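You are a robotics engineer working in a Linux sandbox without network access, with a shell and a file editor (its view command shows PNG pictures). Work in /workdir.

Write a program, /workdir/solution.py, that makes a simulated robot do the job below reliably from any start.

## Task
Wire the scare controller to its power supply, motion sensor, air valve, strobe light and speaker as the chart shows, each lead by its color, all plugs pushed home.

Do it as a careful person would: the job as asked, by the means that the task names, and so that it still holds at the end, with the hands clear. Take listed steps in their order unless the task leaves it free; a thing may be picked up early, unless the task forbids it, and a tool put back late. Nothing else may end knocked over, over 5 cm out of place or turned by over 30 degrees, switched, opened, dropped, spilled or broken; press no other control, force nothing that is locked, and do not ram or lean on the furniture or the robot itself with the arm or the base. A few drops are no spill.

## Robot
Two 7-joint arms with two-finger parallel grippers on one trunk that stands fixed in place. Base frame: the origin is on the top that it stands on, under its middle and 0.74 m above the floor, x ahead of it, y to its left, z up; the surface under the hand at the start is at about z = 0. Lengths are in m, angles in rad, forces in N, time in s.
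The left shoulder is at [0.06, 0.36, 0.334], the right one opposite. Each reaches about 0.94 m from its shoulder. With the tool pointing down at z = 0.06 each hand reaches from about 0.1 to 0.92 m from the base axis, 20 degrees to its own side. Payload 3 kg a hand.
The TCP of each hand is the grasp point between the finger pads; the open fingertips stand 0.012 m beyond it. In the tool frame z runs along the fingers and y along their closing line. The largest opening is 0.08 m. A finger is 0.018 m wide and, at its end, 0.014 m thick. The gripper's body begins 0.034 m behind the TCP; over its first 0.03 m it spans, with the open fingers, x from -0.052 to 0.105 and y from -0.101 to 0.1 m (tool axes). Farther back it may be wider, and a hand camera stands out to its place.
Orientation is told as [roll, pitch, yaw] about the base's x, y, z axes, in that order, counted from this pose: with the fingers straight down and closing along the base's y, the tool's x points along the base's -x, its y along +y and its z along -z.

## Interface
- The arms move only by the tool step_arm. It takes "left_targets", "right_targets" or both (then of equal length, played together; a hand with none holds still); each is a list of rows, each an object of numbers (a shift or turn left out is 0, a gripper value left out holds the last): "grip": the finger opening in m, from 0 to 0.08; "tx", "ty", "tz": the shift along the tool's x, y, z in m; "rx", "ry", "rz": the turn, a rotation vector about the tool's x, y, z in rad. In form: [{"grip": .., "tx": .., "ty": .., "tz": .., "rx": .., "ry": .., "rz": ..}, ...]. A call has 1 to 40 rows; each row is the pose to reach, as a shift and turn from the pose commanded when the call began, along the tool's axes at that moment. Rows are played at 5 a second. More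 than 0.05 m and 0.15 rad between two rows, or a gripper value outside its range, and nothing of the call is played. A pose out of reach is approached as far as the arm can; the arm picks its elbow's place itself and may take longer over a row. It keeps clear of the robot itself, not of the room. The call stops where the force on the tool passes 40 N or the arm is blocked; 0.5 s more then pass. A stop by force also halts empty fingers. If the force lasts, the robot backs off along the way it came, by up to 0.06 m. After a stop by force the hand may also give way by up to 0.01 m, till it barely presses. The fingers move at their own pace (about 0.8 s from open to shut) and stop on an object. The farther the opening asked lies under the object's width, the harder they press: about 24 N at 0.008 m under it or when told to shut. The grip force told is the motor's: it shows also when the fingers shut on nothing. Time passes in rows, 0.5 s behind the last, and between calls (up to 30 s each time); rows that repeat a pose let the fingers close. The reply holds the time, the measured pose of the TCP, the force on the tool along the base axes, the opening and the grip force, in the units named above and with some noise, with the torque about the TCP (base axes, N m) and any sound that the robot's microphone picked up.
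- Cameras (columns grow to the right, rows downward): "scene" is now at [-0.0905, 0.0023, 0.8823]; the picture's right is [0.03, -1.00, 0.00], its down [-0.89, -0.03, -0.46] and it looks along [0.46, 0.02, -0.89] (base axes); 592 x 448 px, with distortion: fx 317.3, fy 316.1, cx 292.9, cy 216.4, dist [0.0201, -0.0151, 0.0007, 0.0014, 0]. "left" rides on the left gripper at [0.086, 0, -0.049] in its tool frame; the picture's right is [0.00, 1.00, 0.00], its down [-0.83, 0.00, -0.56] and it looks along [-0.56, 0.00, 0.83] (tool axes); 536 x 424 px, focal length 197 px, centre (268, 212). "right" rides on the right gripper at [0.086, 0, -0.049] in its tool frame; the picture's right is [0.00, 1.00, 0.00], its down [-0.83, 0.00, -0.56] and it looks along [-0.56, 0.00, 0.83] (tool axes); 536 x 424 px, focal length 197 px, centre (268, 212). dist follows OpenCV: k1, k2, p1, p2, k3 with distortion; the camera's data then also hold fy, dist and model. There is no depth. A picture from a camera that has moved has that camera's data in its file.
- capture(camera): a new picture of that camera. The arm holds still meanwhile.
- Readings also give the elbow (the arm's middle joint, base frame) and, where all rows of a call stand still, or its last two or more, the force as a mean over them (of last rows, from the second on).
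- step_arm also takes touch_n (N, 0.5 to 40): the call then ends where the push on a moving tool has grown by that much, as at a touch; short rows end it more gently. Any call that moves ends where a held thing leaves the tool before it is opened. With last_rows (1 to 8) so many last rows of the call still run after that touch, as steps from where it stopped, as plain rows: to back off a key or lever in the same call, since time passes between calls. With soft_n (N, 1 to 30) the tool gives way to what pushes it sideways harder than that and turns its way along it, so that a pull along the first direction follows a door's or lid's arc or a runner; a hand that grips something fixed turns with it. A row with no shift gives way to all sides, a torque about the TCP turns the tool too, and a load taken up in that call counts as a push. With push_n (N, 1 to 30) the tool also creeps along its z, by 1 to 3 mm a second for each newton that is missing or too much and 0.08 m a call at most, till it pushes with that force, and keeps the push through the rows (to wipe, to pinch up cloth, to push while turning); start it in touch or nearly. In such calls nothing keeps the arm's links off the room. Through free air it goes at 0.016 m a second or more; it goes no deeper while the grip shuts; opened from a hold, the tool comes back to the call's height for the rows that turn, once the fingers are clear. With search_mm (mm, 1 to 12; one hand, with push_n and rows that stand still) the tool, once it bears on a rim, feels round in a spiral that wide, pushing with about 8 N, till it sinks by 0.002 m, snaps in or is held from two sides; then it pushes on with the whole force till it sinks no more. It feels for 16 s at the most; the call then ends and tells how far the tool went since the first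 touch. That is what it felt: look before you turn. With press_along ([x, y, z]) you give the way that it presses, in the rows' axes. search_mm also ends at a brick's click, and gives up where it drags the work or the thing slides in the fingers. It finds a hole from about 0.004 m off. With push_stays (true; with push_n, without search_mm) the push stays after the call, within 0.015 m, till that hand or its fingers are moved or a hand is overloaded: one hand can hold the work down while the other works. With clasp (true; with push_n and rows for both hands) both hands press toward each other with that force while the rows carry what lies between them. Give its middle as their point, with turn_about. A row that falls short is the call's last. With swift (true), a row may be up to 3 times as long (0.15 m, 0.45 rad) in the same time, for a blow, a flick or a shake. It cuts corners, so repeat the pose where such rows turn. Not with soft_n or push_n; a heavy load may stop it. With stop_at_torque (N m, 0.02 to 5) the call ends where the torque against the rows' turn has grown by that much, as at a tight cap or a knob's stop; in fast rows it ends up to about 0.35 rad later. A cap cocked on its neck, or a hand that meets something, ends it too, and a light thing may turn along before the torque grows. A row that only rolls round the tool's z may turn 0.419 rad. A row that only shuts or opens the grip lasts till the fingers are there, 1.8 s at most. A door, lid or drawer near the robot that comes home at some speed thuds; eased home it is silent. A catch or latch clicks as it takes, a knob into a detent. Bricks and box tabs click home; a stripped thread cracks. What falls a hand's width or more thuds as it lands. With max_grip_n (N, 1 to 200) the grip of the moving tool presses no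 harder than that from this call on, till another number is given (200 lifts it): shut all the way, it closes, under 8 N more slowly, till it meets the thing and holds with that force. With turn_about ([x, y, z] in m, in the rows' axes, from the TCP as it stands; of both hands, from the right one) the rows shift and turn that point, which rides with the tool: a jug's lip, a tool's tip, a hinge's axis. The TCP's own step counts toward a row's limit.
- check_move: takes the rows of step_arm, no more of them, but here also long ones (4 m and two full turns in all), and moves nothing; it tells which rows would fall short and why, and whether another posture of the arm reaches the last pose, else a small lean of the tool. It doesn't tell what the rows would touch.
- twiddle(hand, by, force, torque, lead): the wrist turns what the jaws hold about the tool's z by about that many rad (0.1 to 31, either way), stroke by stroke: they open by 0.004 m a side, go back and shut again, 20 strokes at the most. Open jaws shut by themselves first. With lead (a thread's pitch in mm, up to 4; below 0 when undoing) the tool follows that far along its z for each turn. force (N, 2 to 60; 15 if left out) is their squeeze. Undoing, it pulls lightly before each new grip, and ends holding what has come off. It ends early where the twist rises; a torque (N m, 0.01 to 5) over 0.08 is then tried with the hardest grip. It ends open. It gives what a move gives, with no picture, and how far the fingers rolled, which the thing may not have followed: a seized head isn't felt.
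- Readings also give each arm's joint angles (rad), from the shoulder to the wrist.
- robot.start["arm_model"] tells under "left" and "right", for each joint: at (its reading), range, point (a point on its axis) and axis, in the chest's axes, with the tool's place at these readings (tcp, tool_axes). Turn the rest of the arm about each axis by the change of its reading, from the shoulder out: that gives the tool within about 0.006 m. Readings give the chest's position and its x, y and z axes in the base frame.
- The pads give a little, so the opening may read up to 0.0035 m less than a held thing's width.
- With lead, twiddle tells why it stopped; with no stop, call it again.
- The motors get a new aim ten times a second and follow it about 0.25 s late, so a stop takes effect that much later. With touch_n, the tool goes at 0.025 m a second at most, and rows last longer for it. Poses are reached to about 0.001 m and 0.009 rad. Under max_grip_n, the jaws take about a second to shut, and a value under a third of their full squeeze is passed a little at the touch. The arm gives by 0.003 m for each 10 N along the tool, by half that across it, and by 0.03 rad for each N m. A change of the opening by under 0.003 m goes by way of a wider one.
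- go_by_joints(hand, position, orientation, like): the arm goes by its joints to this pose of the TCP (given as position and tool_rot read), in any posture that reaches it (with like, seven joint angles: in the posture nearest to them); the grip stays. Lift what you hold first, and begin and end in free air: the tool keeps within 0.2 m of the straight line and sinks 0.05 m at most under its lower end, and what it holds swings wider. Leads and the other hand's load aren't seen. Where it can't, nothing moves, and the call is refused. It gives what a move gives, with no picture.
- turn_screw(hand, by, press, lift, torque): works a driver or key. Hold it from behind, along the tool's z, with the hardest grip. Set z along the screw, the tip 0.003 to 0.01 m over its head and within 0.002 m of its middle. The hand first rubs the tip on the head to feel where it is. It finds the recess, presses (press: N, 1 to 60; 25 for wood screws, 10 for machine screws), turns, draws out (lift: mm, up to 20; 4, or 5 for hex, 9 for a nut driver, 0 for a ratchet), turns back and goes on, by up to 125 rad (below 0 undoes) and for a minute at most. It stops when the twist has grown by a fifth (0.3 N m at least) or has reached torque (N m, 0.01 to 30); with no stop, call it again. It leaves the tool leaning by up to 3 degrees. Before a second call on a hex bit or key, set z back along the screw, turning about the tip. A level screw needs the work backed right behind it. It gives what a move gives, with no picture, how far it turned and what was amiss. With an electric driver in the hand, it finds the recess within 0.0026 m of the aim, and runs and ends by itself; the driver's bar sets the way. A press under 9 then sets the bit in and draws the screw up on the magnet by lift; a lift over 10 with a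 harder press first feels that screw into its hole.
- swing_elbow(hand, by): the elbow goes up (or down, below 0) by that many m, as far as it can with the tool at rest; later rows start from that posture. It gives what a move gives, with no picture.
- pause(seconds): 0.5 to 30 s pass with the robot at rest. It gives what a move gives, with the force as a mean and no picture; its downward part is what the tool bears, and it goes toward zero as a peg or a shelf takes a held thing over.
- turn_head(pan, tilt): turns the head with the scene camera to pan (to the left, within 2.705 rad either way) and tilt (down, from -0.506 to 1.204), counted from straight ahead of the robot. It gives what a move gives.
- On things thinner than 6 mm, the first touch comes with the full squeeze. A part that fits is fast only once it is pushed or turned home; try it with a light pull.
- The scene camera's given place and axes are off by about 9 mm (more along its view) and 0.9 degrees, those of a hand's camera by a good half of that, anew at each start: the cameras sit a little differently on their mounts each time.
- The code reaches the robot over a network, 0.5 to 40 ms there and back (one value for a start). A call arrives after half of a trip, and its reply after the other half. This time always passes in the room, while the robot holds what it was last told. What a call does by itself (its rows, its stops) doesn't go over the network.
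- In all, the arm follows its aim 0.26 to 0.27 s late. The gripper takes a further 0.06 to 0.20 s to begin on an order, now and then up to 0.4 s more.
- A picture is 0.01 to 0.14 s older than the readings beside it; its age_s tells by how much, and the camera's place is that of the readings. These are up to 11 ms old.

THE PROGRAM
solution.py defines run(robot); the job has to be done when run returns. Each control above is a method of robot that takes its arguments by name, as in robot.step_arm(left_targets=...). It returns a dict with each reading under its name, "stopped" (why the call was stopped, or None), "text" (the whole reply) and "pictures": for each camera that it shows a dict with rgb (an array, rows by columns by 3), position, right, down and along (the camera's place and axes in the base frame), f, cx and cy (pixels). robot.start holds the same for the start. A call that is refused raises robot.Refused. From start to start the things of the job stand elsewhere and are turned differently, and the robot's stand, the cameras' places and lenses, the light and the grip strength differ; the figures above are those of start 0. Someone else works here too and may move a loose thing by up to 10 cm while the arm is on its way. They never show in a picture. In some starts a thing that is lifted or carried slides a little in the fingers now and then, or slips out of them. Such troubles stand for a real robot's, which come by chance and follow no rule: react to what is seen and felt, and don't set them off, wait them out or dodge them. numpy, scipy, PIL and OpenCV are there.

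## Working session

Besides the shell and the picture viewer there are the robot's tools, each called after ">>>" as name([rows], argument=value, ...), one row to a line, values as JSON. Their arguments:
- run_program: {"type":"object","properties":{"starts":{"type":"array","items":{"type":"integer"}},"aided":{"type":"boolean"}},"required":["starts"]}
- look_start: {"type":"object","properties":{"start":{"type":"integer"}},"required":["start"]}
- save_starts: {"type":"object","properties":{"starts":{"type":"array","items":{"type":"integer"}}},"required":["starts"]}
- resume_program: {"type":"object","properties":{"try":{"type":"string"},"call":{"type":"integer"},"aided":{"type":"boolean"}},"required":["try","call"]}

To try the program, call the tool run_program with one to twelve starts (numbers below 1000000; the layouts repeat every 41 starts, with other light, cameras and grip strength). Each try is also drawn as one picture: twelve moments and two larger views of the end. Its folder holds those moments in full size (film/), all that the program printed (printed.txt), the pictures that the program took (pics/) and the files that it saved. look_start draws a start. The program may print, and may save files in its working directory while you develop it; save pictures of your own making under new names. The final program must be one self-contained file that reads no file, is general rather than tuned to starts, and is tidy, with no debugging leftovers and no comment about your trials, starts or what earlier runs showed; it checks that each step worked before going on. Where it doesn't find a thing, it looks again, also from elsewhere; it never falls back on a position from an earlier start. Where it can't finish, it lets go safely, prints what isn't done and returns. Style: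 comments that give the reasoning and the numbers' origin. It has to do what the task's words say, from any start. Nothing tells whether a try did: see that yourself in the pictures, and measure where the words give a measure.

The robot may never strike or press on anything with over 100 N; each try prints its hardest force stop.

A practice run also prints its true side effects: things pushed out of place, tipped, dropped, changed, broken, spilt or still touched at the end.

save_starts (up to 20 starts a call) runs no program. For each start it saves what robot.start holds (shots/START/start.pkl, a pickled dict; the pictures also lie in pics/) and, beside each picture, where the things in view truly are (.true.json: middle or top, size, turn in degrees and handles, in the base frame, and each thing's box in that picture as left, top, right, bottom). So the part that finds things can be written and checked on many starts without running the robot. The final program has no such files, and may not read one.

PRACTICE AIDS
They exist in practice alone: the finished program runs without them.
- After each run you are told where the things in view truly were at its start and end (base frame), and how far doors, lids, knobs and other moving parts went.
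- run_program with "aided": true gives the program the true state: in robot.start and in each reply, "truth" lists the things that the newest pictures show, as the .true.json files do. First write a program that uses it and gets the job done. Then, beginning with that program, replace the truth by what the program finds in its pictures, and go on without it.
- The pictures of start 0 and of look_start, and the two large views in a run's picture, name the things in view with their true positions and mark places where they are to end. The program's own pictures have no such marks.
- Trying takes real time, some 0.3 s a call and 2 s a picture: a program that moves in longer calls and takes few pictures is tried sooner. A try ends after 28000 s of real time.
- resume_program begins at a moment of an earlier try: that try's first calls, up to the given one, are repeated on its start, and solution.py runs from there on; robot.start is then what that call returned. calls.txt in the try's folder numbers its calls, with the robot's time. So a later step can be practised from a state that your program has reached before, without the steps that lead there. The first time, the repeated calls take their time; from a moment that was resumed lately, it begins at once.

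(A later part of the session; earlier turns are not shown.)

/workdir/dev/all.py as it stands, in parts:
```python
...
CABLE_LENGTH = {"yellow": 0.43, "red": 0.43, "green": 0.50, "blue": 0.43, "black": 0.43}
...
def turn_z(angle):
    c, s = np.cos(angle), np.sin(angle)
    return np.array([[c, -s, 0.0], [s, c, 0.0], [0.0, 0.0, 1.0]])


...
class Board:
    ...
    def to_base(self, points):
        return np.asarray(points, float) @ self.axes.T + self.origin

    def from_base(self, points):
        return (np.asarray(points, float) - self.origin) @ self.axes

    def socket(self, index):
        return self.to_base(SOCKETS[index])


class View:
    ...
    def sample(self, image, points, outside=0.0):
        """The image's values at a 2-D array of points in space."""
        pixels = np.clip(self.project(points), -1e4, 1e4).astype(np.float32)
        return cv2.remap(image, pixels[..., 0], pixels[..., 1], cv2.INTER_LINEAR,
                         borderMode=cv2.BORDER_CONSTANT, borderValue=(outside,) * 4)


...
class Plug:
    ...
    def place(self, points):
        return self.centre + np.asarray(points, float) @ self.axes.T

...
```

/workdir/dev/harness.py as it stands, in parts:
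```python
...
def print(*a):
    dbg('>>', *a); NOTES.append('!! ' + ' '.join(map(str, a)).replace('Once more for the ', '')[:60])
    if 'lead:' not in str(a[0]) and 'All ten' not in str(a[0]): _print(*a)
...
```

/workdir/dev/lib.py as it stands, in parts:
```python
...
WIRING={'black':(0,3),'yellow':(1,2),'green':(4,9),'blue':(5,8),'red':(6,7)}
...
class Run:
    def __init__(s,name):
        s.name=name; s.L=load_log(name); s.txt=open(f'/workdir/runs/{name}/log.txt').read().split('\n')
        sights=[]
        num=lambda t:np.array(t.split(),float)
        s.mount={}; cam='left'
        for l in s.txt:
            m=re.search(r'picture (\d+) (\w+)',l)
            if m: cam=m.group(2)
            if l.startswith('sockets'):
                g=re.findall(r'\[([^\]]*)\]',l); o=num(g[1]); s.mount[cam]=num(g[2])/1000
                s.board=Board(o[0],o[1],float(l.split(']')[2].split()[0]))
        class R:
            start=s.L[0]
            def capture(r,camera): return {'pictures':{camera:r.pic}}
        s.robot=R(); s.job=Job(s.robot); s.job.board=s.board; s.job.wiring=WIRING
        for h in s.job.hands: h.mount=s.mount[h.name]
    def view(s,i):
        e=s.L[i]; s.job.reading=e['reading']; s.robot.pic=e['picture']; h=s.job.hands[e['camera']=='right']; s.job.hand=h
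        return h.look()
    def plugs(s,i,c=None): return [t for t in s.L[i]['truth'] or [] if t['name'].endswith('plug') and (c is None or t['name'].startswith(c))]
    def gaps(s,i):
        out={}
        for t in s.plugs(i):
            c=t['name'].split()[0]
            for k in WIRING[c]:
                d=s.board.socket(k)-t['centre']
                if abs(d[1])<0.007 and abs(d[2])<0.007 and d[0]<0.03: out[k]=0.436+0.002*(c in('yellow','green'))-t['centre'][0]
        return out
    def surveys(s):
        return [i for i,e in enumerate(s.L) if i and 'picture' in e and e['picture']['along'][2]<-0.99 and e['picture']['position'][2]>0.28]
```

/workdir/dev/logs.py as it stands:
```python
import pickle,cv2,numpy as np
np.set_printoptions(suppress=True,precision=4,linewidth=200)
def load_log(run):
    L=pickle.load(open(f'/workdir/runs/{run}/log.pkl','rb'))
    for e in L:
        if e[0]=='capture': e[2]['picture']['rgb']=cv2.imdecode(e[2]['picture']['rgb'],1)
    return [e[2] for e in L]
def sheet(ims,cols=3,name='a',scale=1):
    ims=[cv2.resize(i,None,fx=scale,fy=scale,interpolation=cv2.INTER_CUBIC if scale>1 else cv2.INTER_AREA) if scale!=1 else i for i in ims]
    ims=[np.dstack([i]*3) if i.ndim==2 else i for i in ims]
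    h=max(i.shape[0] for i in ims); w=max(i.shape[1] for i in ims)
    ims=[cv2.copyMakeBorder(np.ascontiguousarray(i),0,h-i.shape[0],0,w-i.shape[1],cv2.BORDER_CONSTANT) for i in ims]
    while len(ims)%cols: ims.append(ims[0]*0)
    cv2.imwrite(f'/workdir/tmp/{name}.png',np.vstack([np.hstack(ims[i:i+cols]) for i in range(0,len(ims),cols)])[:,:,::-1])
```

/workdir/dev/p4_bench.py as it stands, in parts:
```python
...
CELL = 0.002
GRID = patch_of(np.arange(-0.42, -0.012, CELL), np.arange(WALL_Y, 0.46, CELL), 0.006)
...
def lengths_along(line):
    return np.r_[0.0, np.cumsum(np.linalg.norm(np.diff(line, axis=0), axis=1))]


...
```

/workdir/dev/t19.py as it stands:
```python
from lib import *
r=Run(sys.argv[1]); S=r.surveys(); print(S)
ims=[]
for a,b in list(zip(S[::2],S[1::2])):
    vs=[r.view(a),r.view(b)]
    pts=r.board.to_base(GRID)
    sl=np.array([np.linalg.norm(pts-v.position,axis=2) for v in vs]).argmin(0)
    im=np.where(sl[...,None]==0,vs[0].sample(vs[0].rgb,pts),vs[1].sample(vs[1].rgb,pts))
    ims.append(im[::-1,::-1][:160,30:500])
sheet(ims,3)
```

View /workdir/tmp/a.png

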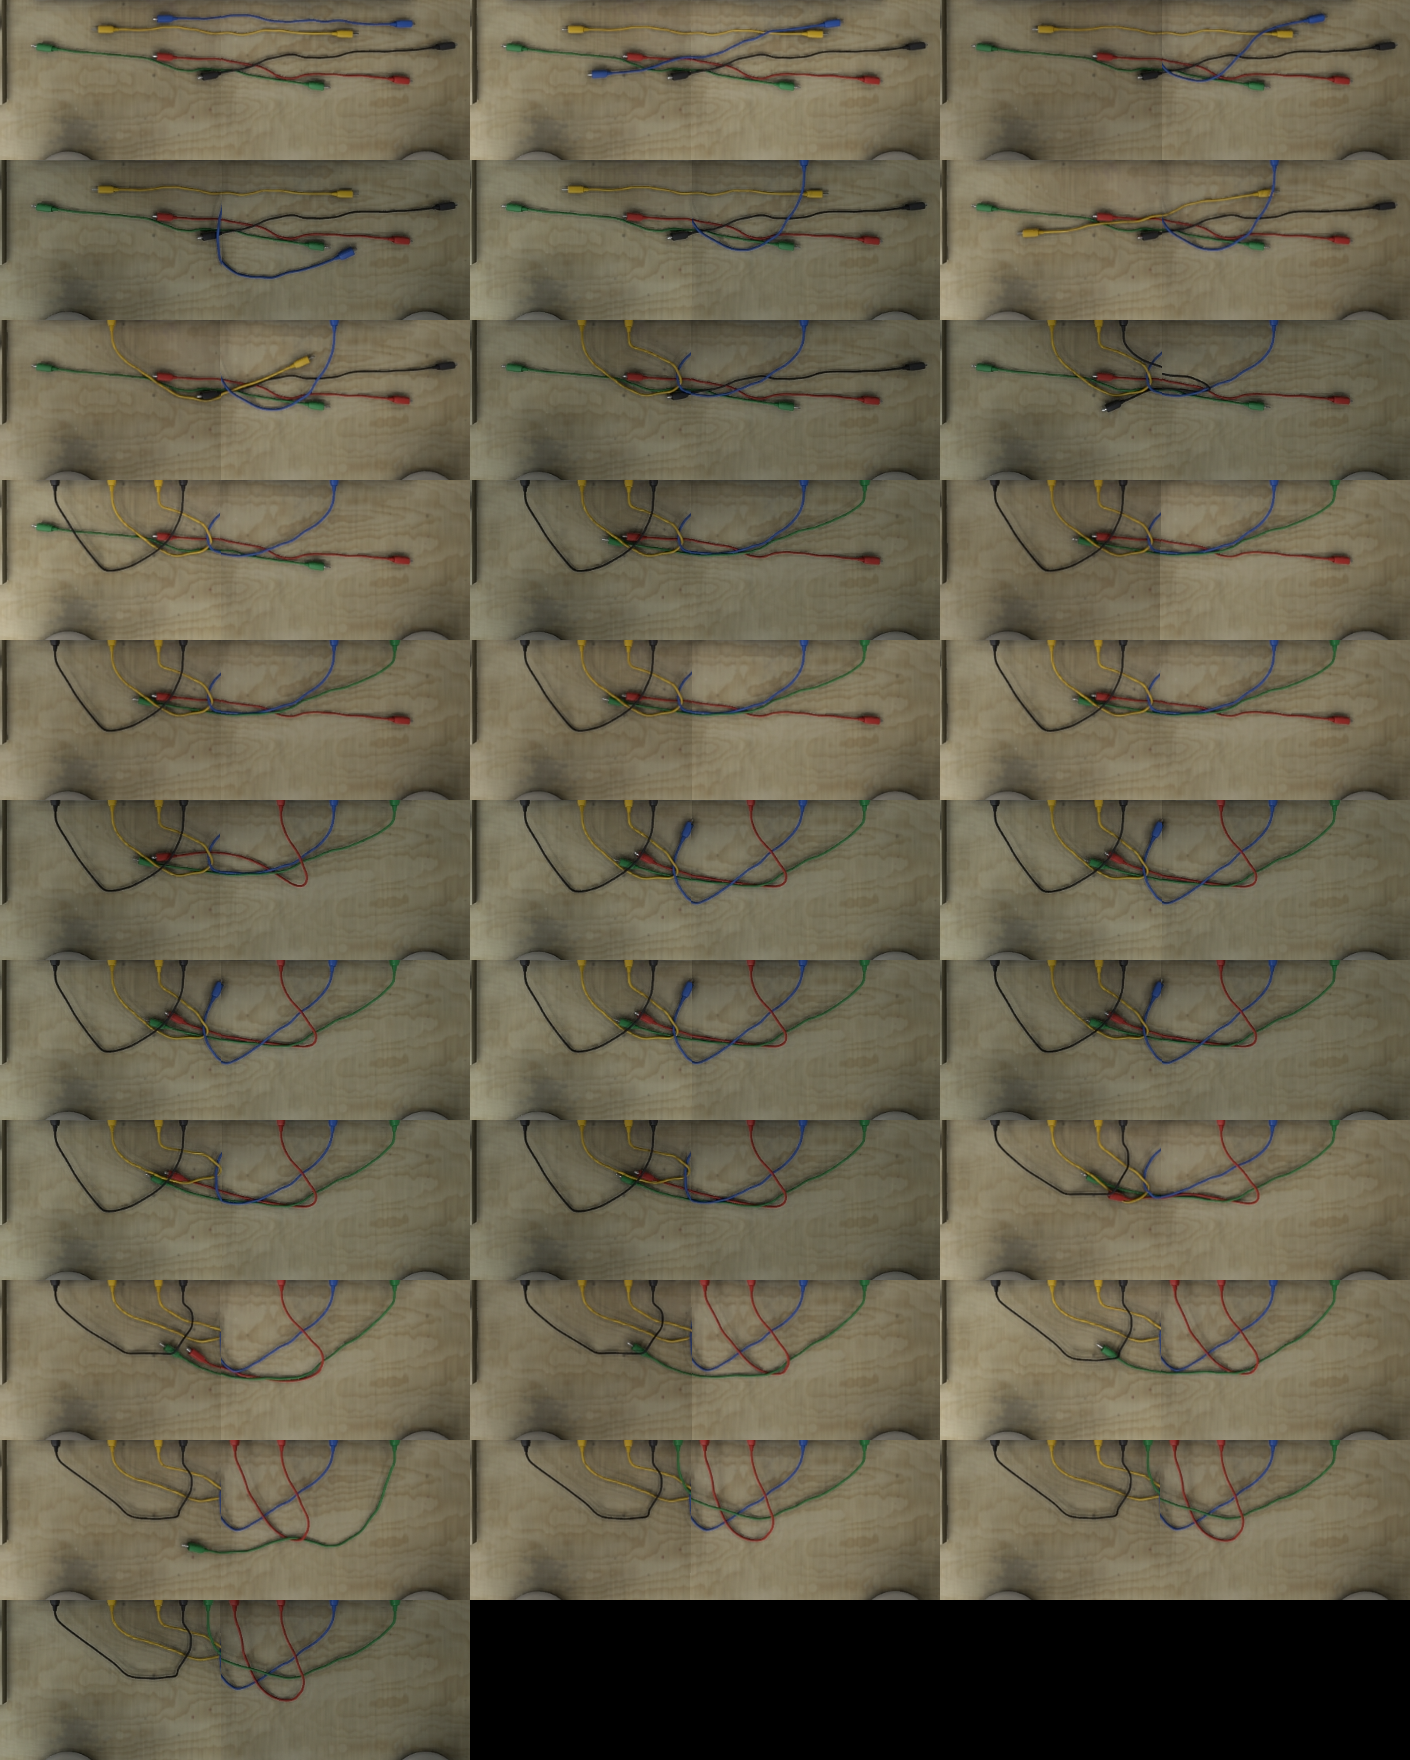

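View /workdir/tmp/b.png

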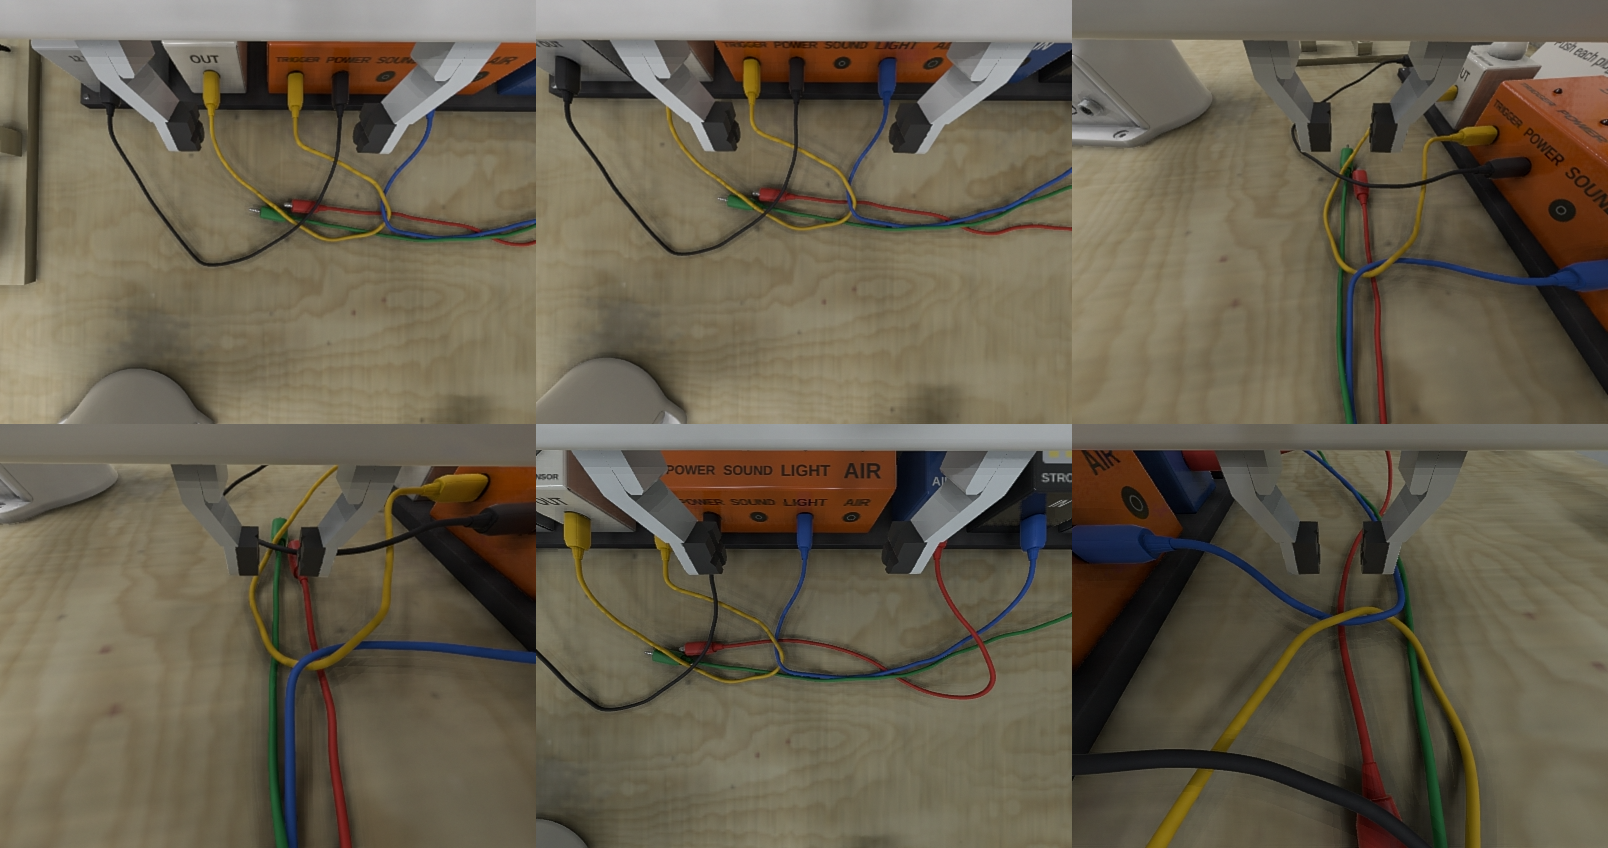

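```bash
cd /workdir/dev; python3 t19.py 016_start3 >/dev/null; cp ../tmp/a.png ../tmp/b.png; python3 t19.py 016_start5 > /dev/null; python3 - <<'E'
import cv2,numpy as np
a=cv2.imread('/workdir/tmp/b.png'); b=cv2.imread('/workdir/tmp/a.png')
cv2.imwrite('/workdir/tmp/a.png',np.vstack([a[:160*8],b[160*2:160*7]]))
E
cd ../runs; grep -n -E "^(==|>>)|pop|held thing" 016_start3/log.txt | cut -c1-150; python3 ../dev/seat.py 016_start3 016_start5
```

```text
48:== step 47.4 yellow 1 across r in 0.05
77:== step 93.9 yellow 2 along r move 1.86
94:>> Looking again: stopped (right hand): the force on the tool passed its limit at 57 N (the readings are from after the stop); the commanded pose i
108:== step 140.0 yellow 2 across l in 0.0
145:== step 195.4 blue 8 along l move 1.53
159:    #121 l t=214.1 [0.3537, -0.3279, 0.0758] [0.0, -0.091, -0.113] F [0.7, -0.7, -0.2] w 0.0001 {'touch_n': 4.0} stopped in row 4 (left hand): the
160:>> Once more for the blue lead: stopped in row 4 (left hand): the held thing left the tool; the commanded pose is now the measured one
175:== step 229.1 blue 8 along l move 2.38
205:== step 266.6 blue 8 across l in 0.33
240:== step 317.1 blue 5 cable l move 2.27
263:== step 352.0 blue 5 across l in 0.3
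297:== step 399.4 red 7 along l move 1.51
326:== step 438.8 red 7 across l in 0.42
363:== step 492.7 red 6 cable r move 2.19
386:== step 524.9 red 6 cable r move 2.66
409:== step 558.3 red 6 across r in 1.18
421:>> Once more for the red lead: it snagged on something
441:== step 597.0 red 6 cable l move 3.53
452:>> Once more for the red lead: it snagged on something
464:== step 628.3 red 6 across l in 5.02
478:>> Once more for the red lead: another lead hangs over the plug
495:== step 670.5 red 6 cable l move 4.81
505:>> Once more for the red lead: a finger landed on something
520:== step 703.1 black 0 across r in 0.51
554:== step 758.7 black 3 across l in 0.66
591:== step 814.5 green 4 across r in 0.36
628:== step 881.8 green 9 cable l move 2.51
653:== step 920.4 green 9 across l in 1.18
688:== step 979.6 red 6 cable l move 3.93
715:== step 1019.9 red 6 across r in 1.39
823:>> All ten plugs sit where the chart shows them, and each was pressed home.
824:>> calls 645 checks 23 real s 976 clock 1166.0 elbow -0.3664
016_start3 0.0449
   socket 5 gap 4 pic 88 t 621.0 == step 597.0 red 6 cable l move 3.53
   socket 8 gap 2 pic 88 t 621.0 == step 597.0 red 6 cable l move 3.53
   socket 5 gap 0 pic 144 t 1161.8 == step 1019.9 red 6 across r in 1.39
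   socket 8 gap 0 pic 144 t 1161.8 == step 1019.9 red 6 across r in 1.39
016_start5 0.0448
   socket 6 OUT pic 88 t 654.2 == step 629.7 green 9 cable l move 2.44
```

View /workdir/tmp/a.png

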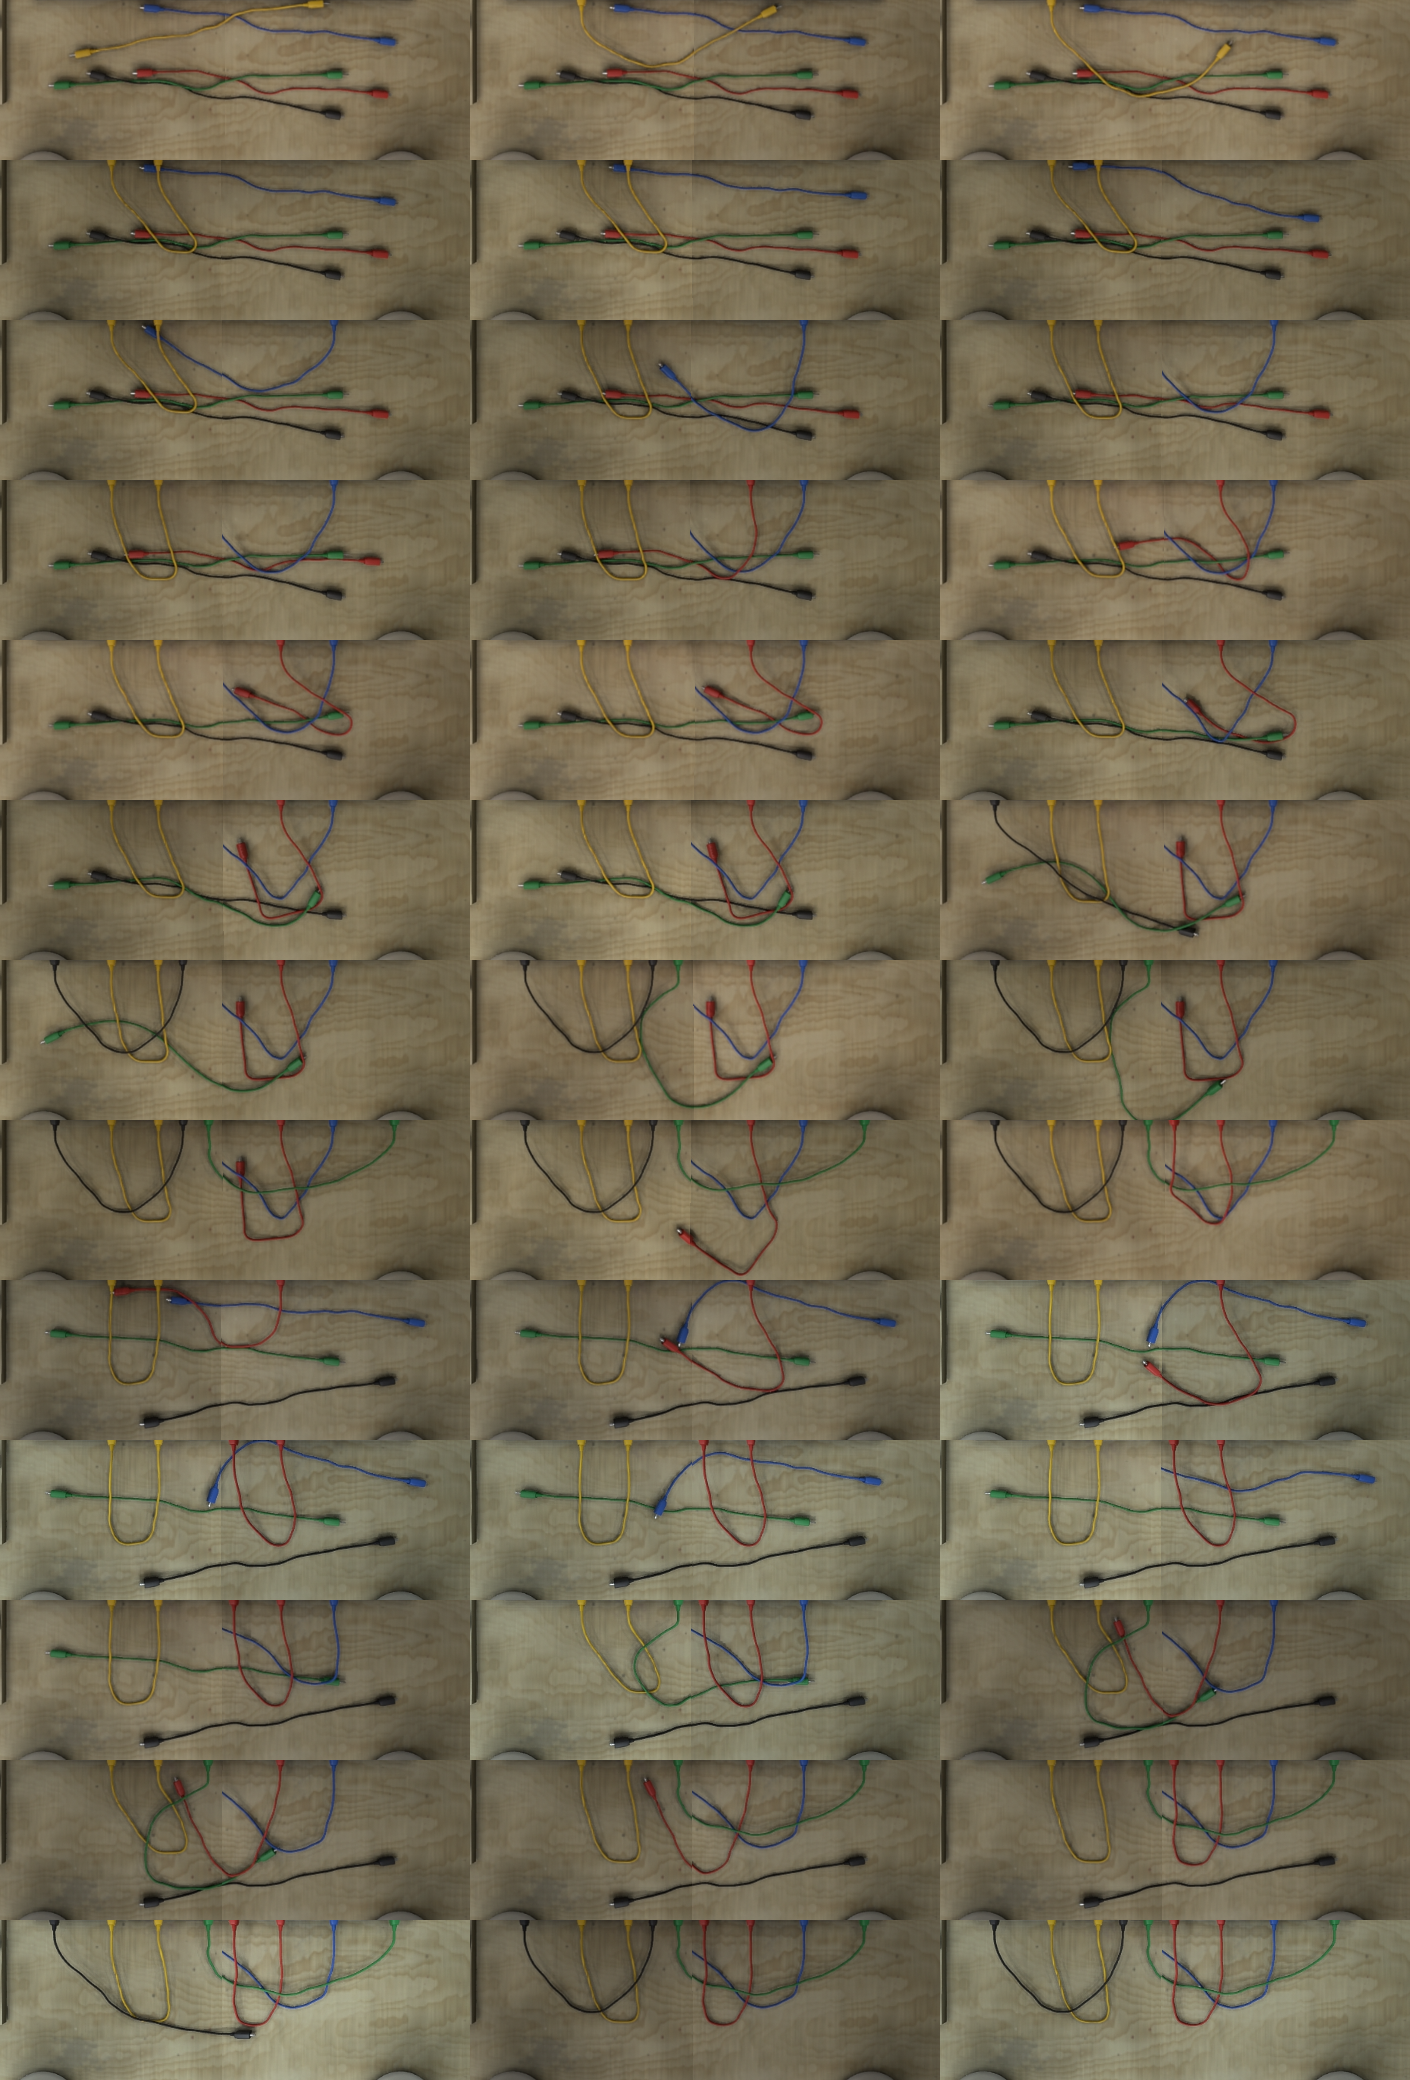

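```bash
cd /workdir/dev; cat > t28.py <<'E'
from lib import *
def likely_course(start,end,length):
    t=np.linspace(0,1,25)[:,None]
    weights=np.hstack([(1-t)**3,3*t*(1-t)**2,3*t*t*(1-t),t**3])
    for handle in np.arange(0.06,0.4,0.02):
        rear,pull=[-0.015,0,0],[-0.015-handle,0,0]
        course=weights@np.vstack([start.place([rear,pull]),end.place([pull,rear])])
        if lengths_along(course)[-1]>length: break
    return course
ims=[]
for name in sys.argv[1:]:
    R=Run(name); b=R.board; S=R.surveys(); pic=0; steps=[]; opt={}
    for l in R.txt:
        m=re.search(r'picture (\d+)',l)
        if m: pic=int(m.group(1))
        m=re.match(r'option (\w+) (\d) \[([^\]]*)\] (-?\d+)',l)
        if m: opt[int(m.group(2))]=Plug(m.group(1),np.array(m.group(3).split(),float),turn_z(np.radians(int(m.group(4)))))
        m=re.match(r'== step \S+ (\w+) (\d) across . in',l)
        if m: steps.append((pic,m.group(1),int(m.group(2)),dict(opt)))
        if l.startswith('== step'): opt={}
    for pic,c,s,opt in steps:
        aft=[i for i in S if i>pic][:2]
        G={**R.gaps(aft[0]),**R.gaps(aft[1])}
        if s not in G: continue
        o=sum(WIRING[c])-s
        seat=lambda k:Plug(c,b.socket(k)-[0.015,0,0],np.eye(3))
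        if o in G: continue
        if o not in opt: continue
        mate=opt[o]; T=[np.array(t['centre']) for i in aft for t in R.plugs(i,c) if t['centre'][2]<0.03]
        if not T: continue
        entry=b.socket(s)-[0.04,0,0]
        print(name[-7:],c,s,'plug',b.from_base(opt[s].centre)[:2].round(2),'mate',b.from_base(mate.centre)[:2].round(2),round(np.degrees(mate.yaw)),'dist %.2f -> %.2f'%(np.linalg.norm(mate.centre-entry),np.linalg.norm(T[0]-entry)),'moved',((T[0]-mate.centre)@mate.axes)[:2].round(3))
        vs=[R.view(i) for i in aft]; pts=b.to_base(GRID)
        sl=np.array([np.linalg.norm(pts-v.position,axis=2) for v in vs]).argmin(0)
        im=np.ascontiguousarray(np.where(sl[...,None]==0,vs[0].sample(vs[0].rgb,pts),vs[1].sample(vs[1].rgb,pts)))
        q=(b.from_base(likely_course(seat(s),mate,CABLE_LENGTH[c]))-GRID[0,0])/CELL
        cv2.polylines(im,[np.int32(q[:,[1,0]])],False,(255,255,255),1)
        im=np.ascontiguousarray(im[::-1,::-1][:160,30:500]); cv2.putText(im,c,(400,150),0,0.5,(255,255,255)); ims.append(im)
sheet(ims[:30],3)
E
python3 t28.py 016_start0 016_start3 016_start5 016_start20 012_start16 012_start24 012_start3
```

```text
_start0 blue 8 plug [-0.21 -0.27] mate [-0.02  0.14] 90 dist 0.40 -> 0.36 moved [-0.037  0.028]
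_start0 yellow 1 plug [-0.13  0.23] mate [-0.14 -0.27] -130 dist 0.46 -> 0.39 moved [-0.057 -0.028]
_start0 black 3 plug [-0.11 -0.34] mate [-0.22  0.12] 97 dist 0.20 -> 0.20 moved [0.002 0.   ]
_start0 red 7 plug [-0.17 -0.38] mate [-0.17  0.09] 93 dist 0.29 -> 0.29 moved [0. 0.]
_start0 green 9 plug [-0.26 -0.25] mate [-0.19  0.28] 84 dist 0.67 -> 0.49 moved [-0.203  0.003]
_start3 yellow 1 plug [-0.12  0.23] mate [-0.02 -0.23] -85 dist 0.40 -> 0.37 moved [-0.032 -0.012]
_start3 blue 8 plug [-0.13 -0.34] mate [-0.03  0.12] 91 dist 0.38 -> 0.36 moved [-0.024  0.013]
_start3 red 7 plug [-0.18 -0.34] mate [-0.16  0.13] 94 dist 0.32 -> 0.32 moved [ 0.001 -0.001]
_start3 black 0 plug [-0.16  0.2 ] mate [-0.24 -0.27] -92 dist 0.58 -> 0.44 moved [-0.172 -0.041]
_start3 green 4 plug [-0.17  0.29] mate [-0.22 -0.19] -53 dist 0.27 -> 0.27 moved [0.004 0.   ]
_start5 yellow 1 plug [-0.16  0.22] mate [-0.14 -0.23] -122 dist 0.41 -> 0.41 moved [-0.005 -0.002]
_start5 red 7 plug [-0.13 -0.31] mate [-0.04  0.16] 89 dist 0.33 -> 0.33 moved [-0.    -0.002]
_start5 blue 5 plug [-0.15  0.02] mate [-0.09 -0.4 ] -99 dist 0.37 -> 0.41 moved [0.045 0.013]
_start5 green 4 plug [-0.12  0.28] mate [-0.17 -0.26] -100 dist 0.30 -> 0.30 moved [0.001 0.001]
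_start5 black 0 plug [-0.3  0.1] mate [-0.21 -0.37] -81 dist 0.67 -> 0.41 moved [-0.284  0.017]
start20 blue 5 plug [-0.16  0.14] mate [-0.06 -0.32] -81 dist 0.28 -> 0.31 moved [0.028 0.005]
start20 yellow 1 plug [-0.16  0.22] mate [-0.08 -0.25] -80 dist 0.42 -> 0.38 moved [-0.041 -0.01 ]
start20 black 3 plug [-0.1  -0.49] mate [-0.16 -0.02] 100 dist 0.14 -> 0.15 moved [0.073 0.01 ]
start20 green 9 plug [-0.18 -0.23] mate [-0.11  0.31] 84 dist 0.68 -> 0.49 moved [-0.199  0.007]
start20 red 7 plug [-0.17 -0.4 ] mate [-0.13  0.07] 86 dist 0.26 -> 0.26 moved [ 0.001 -0.   ]
```

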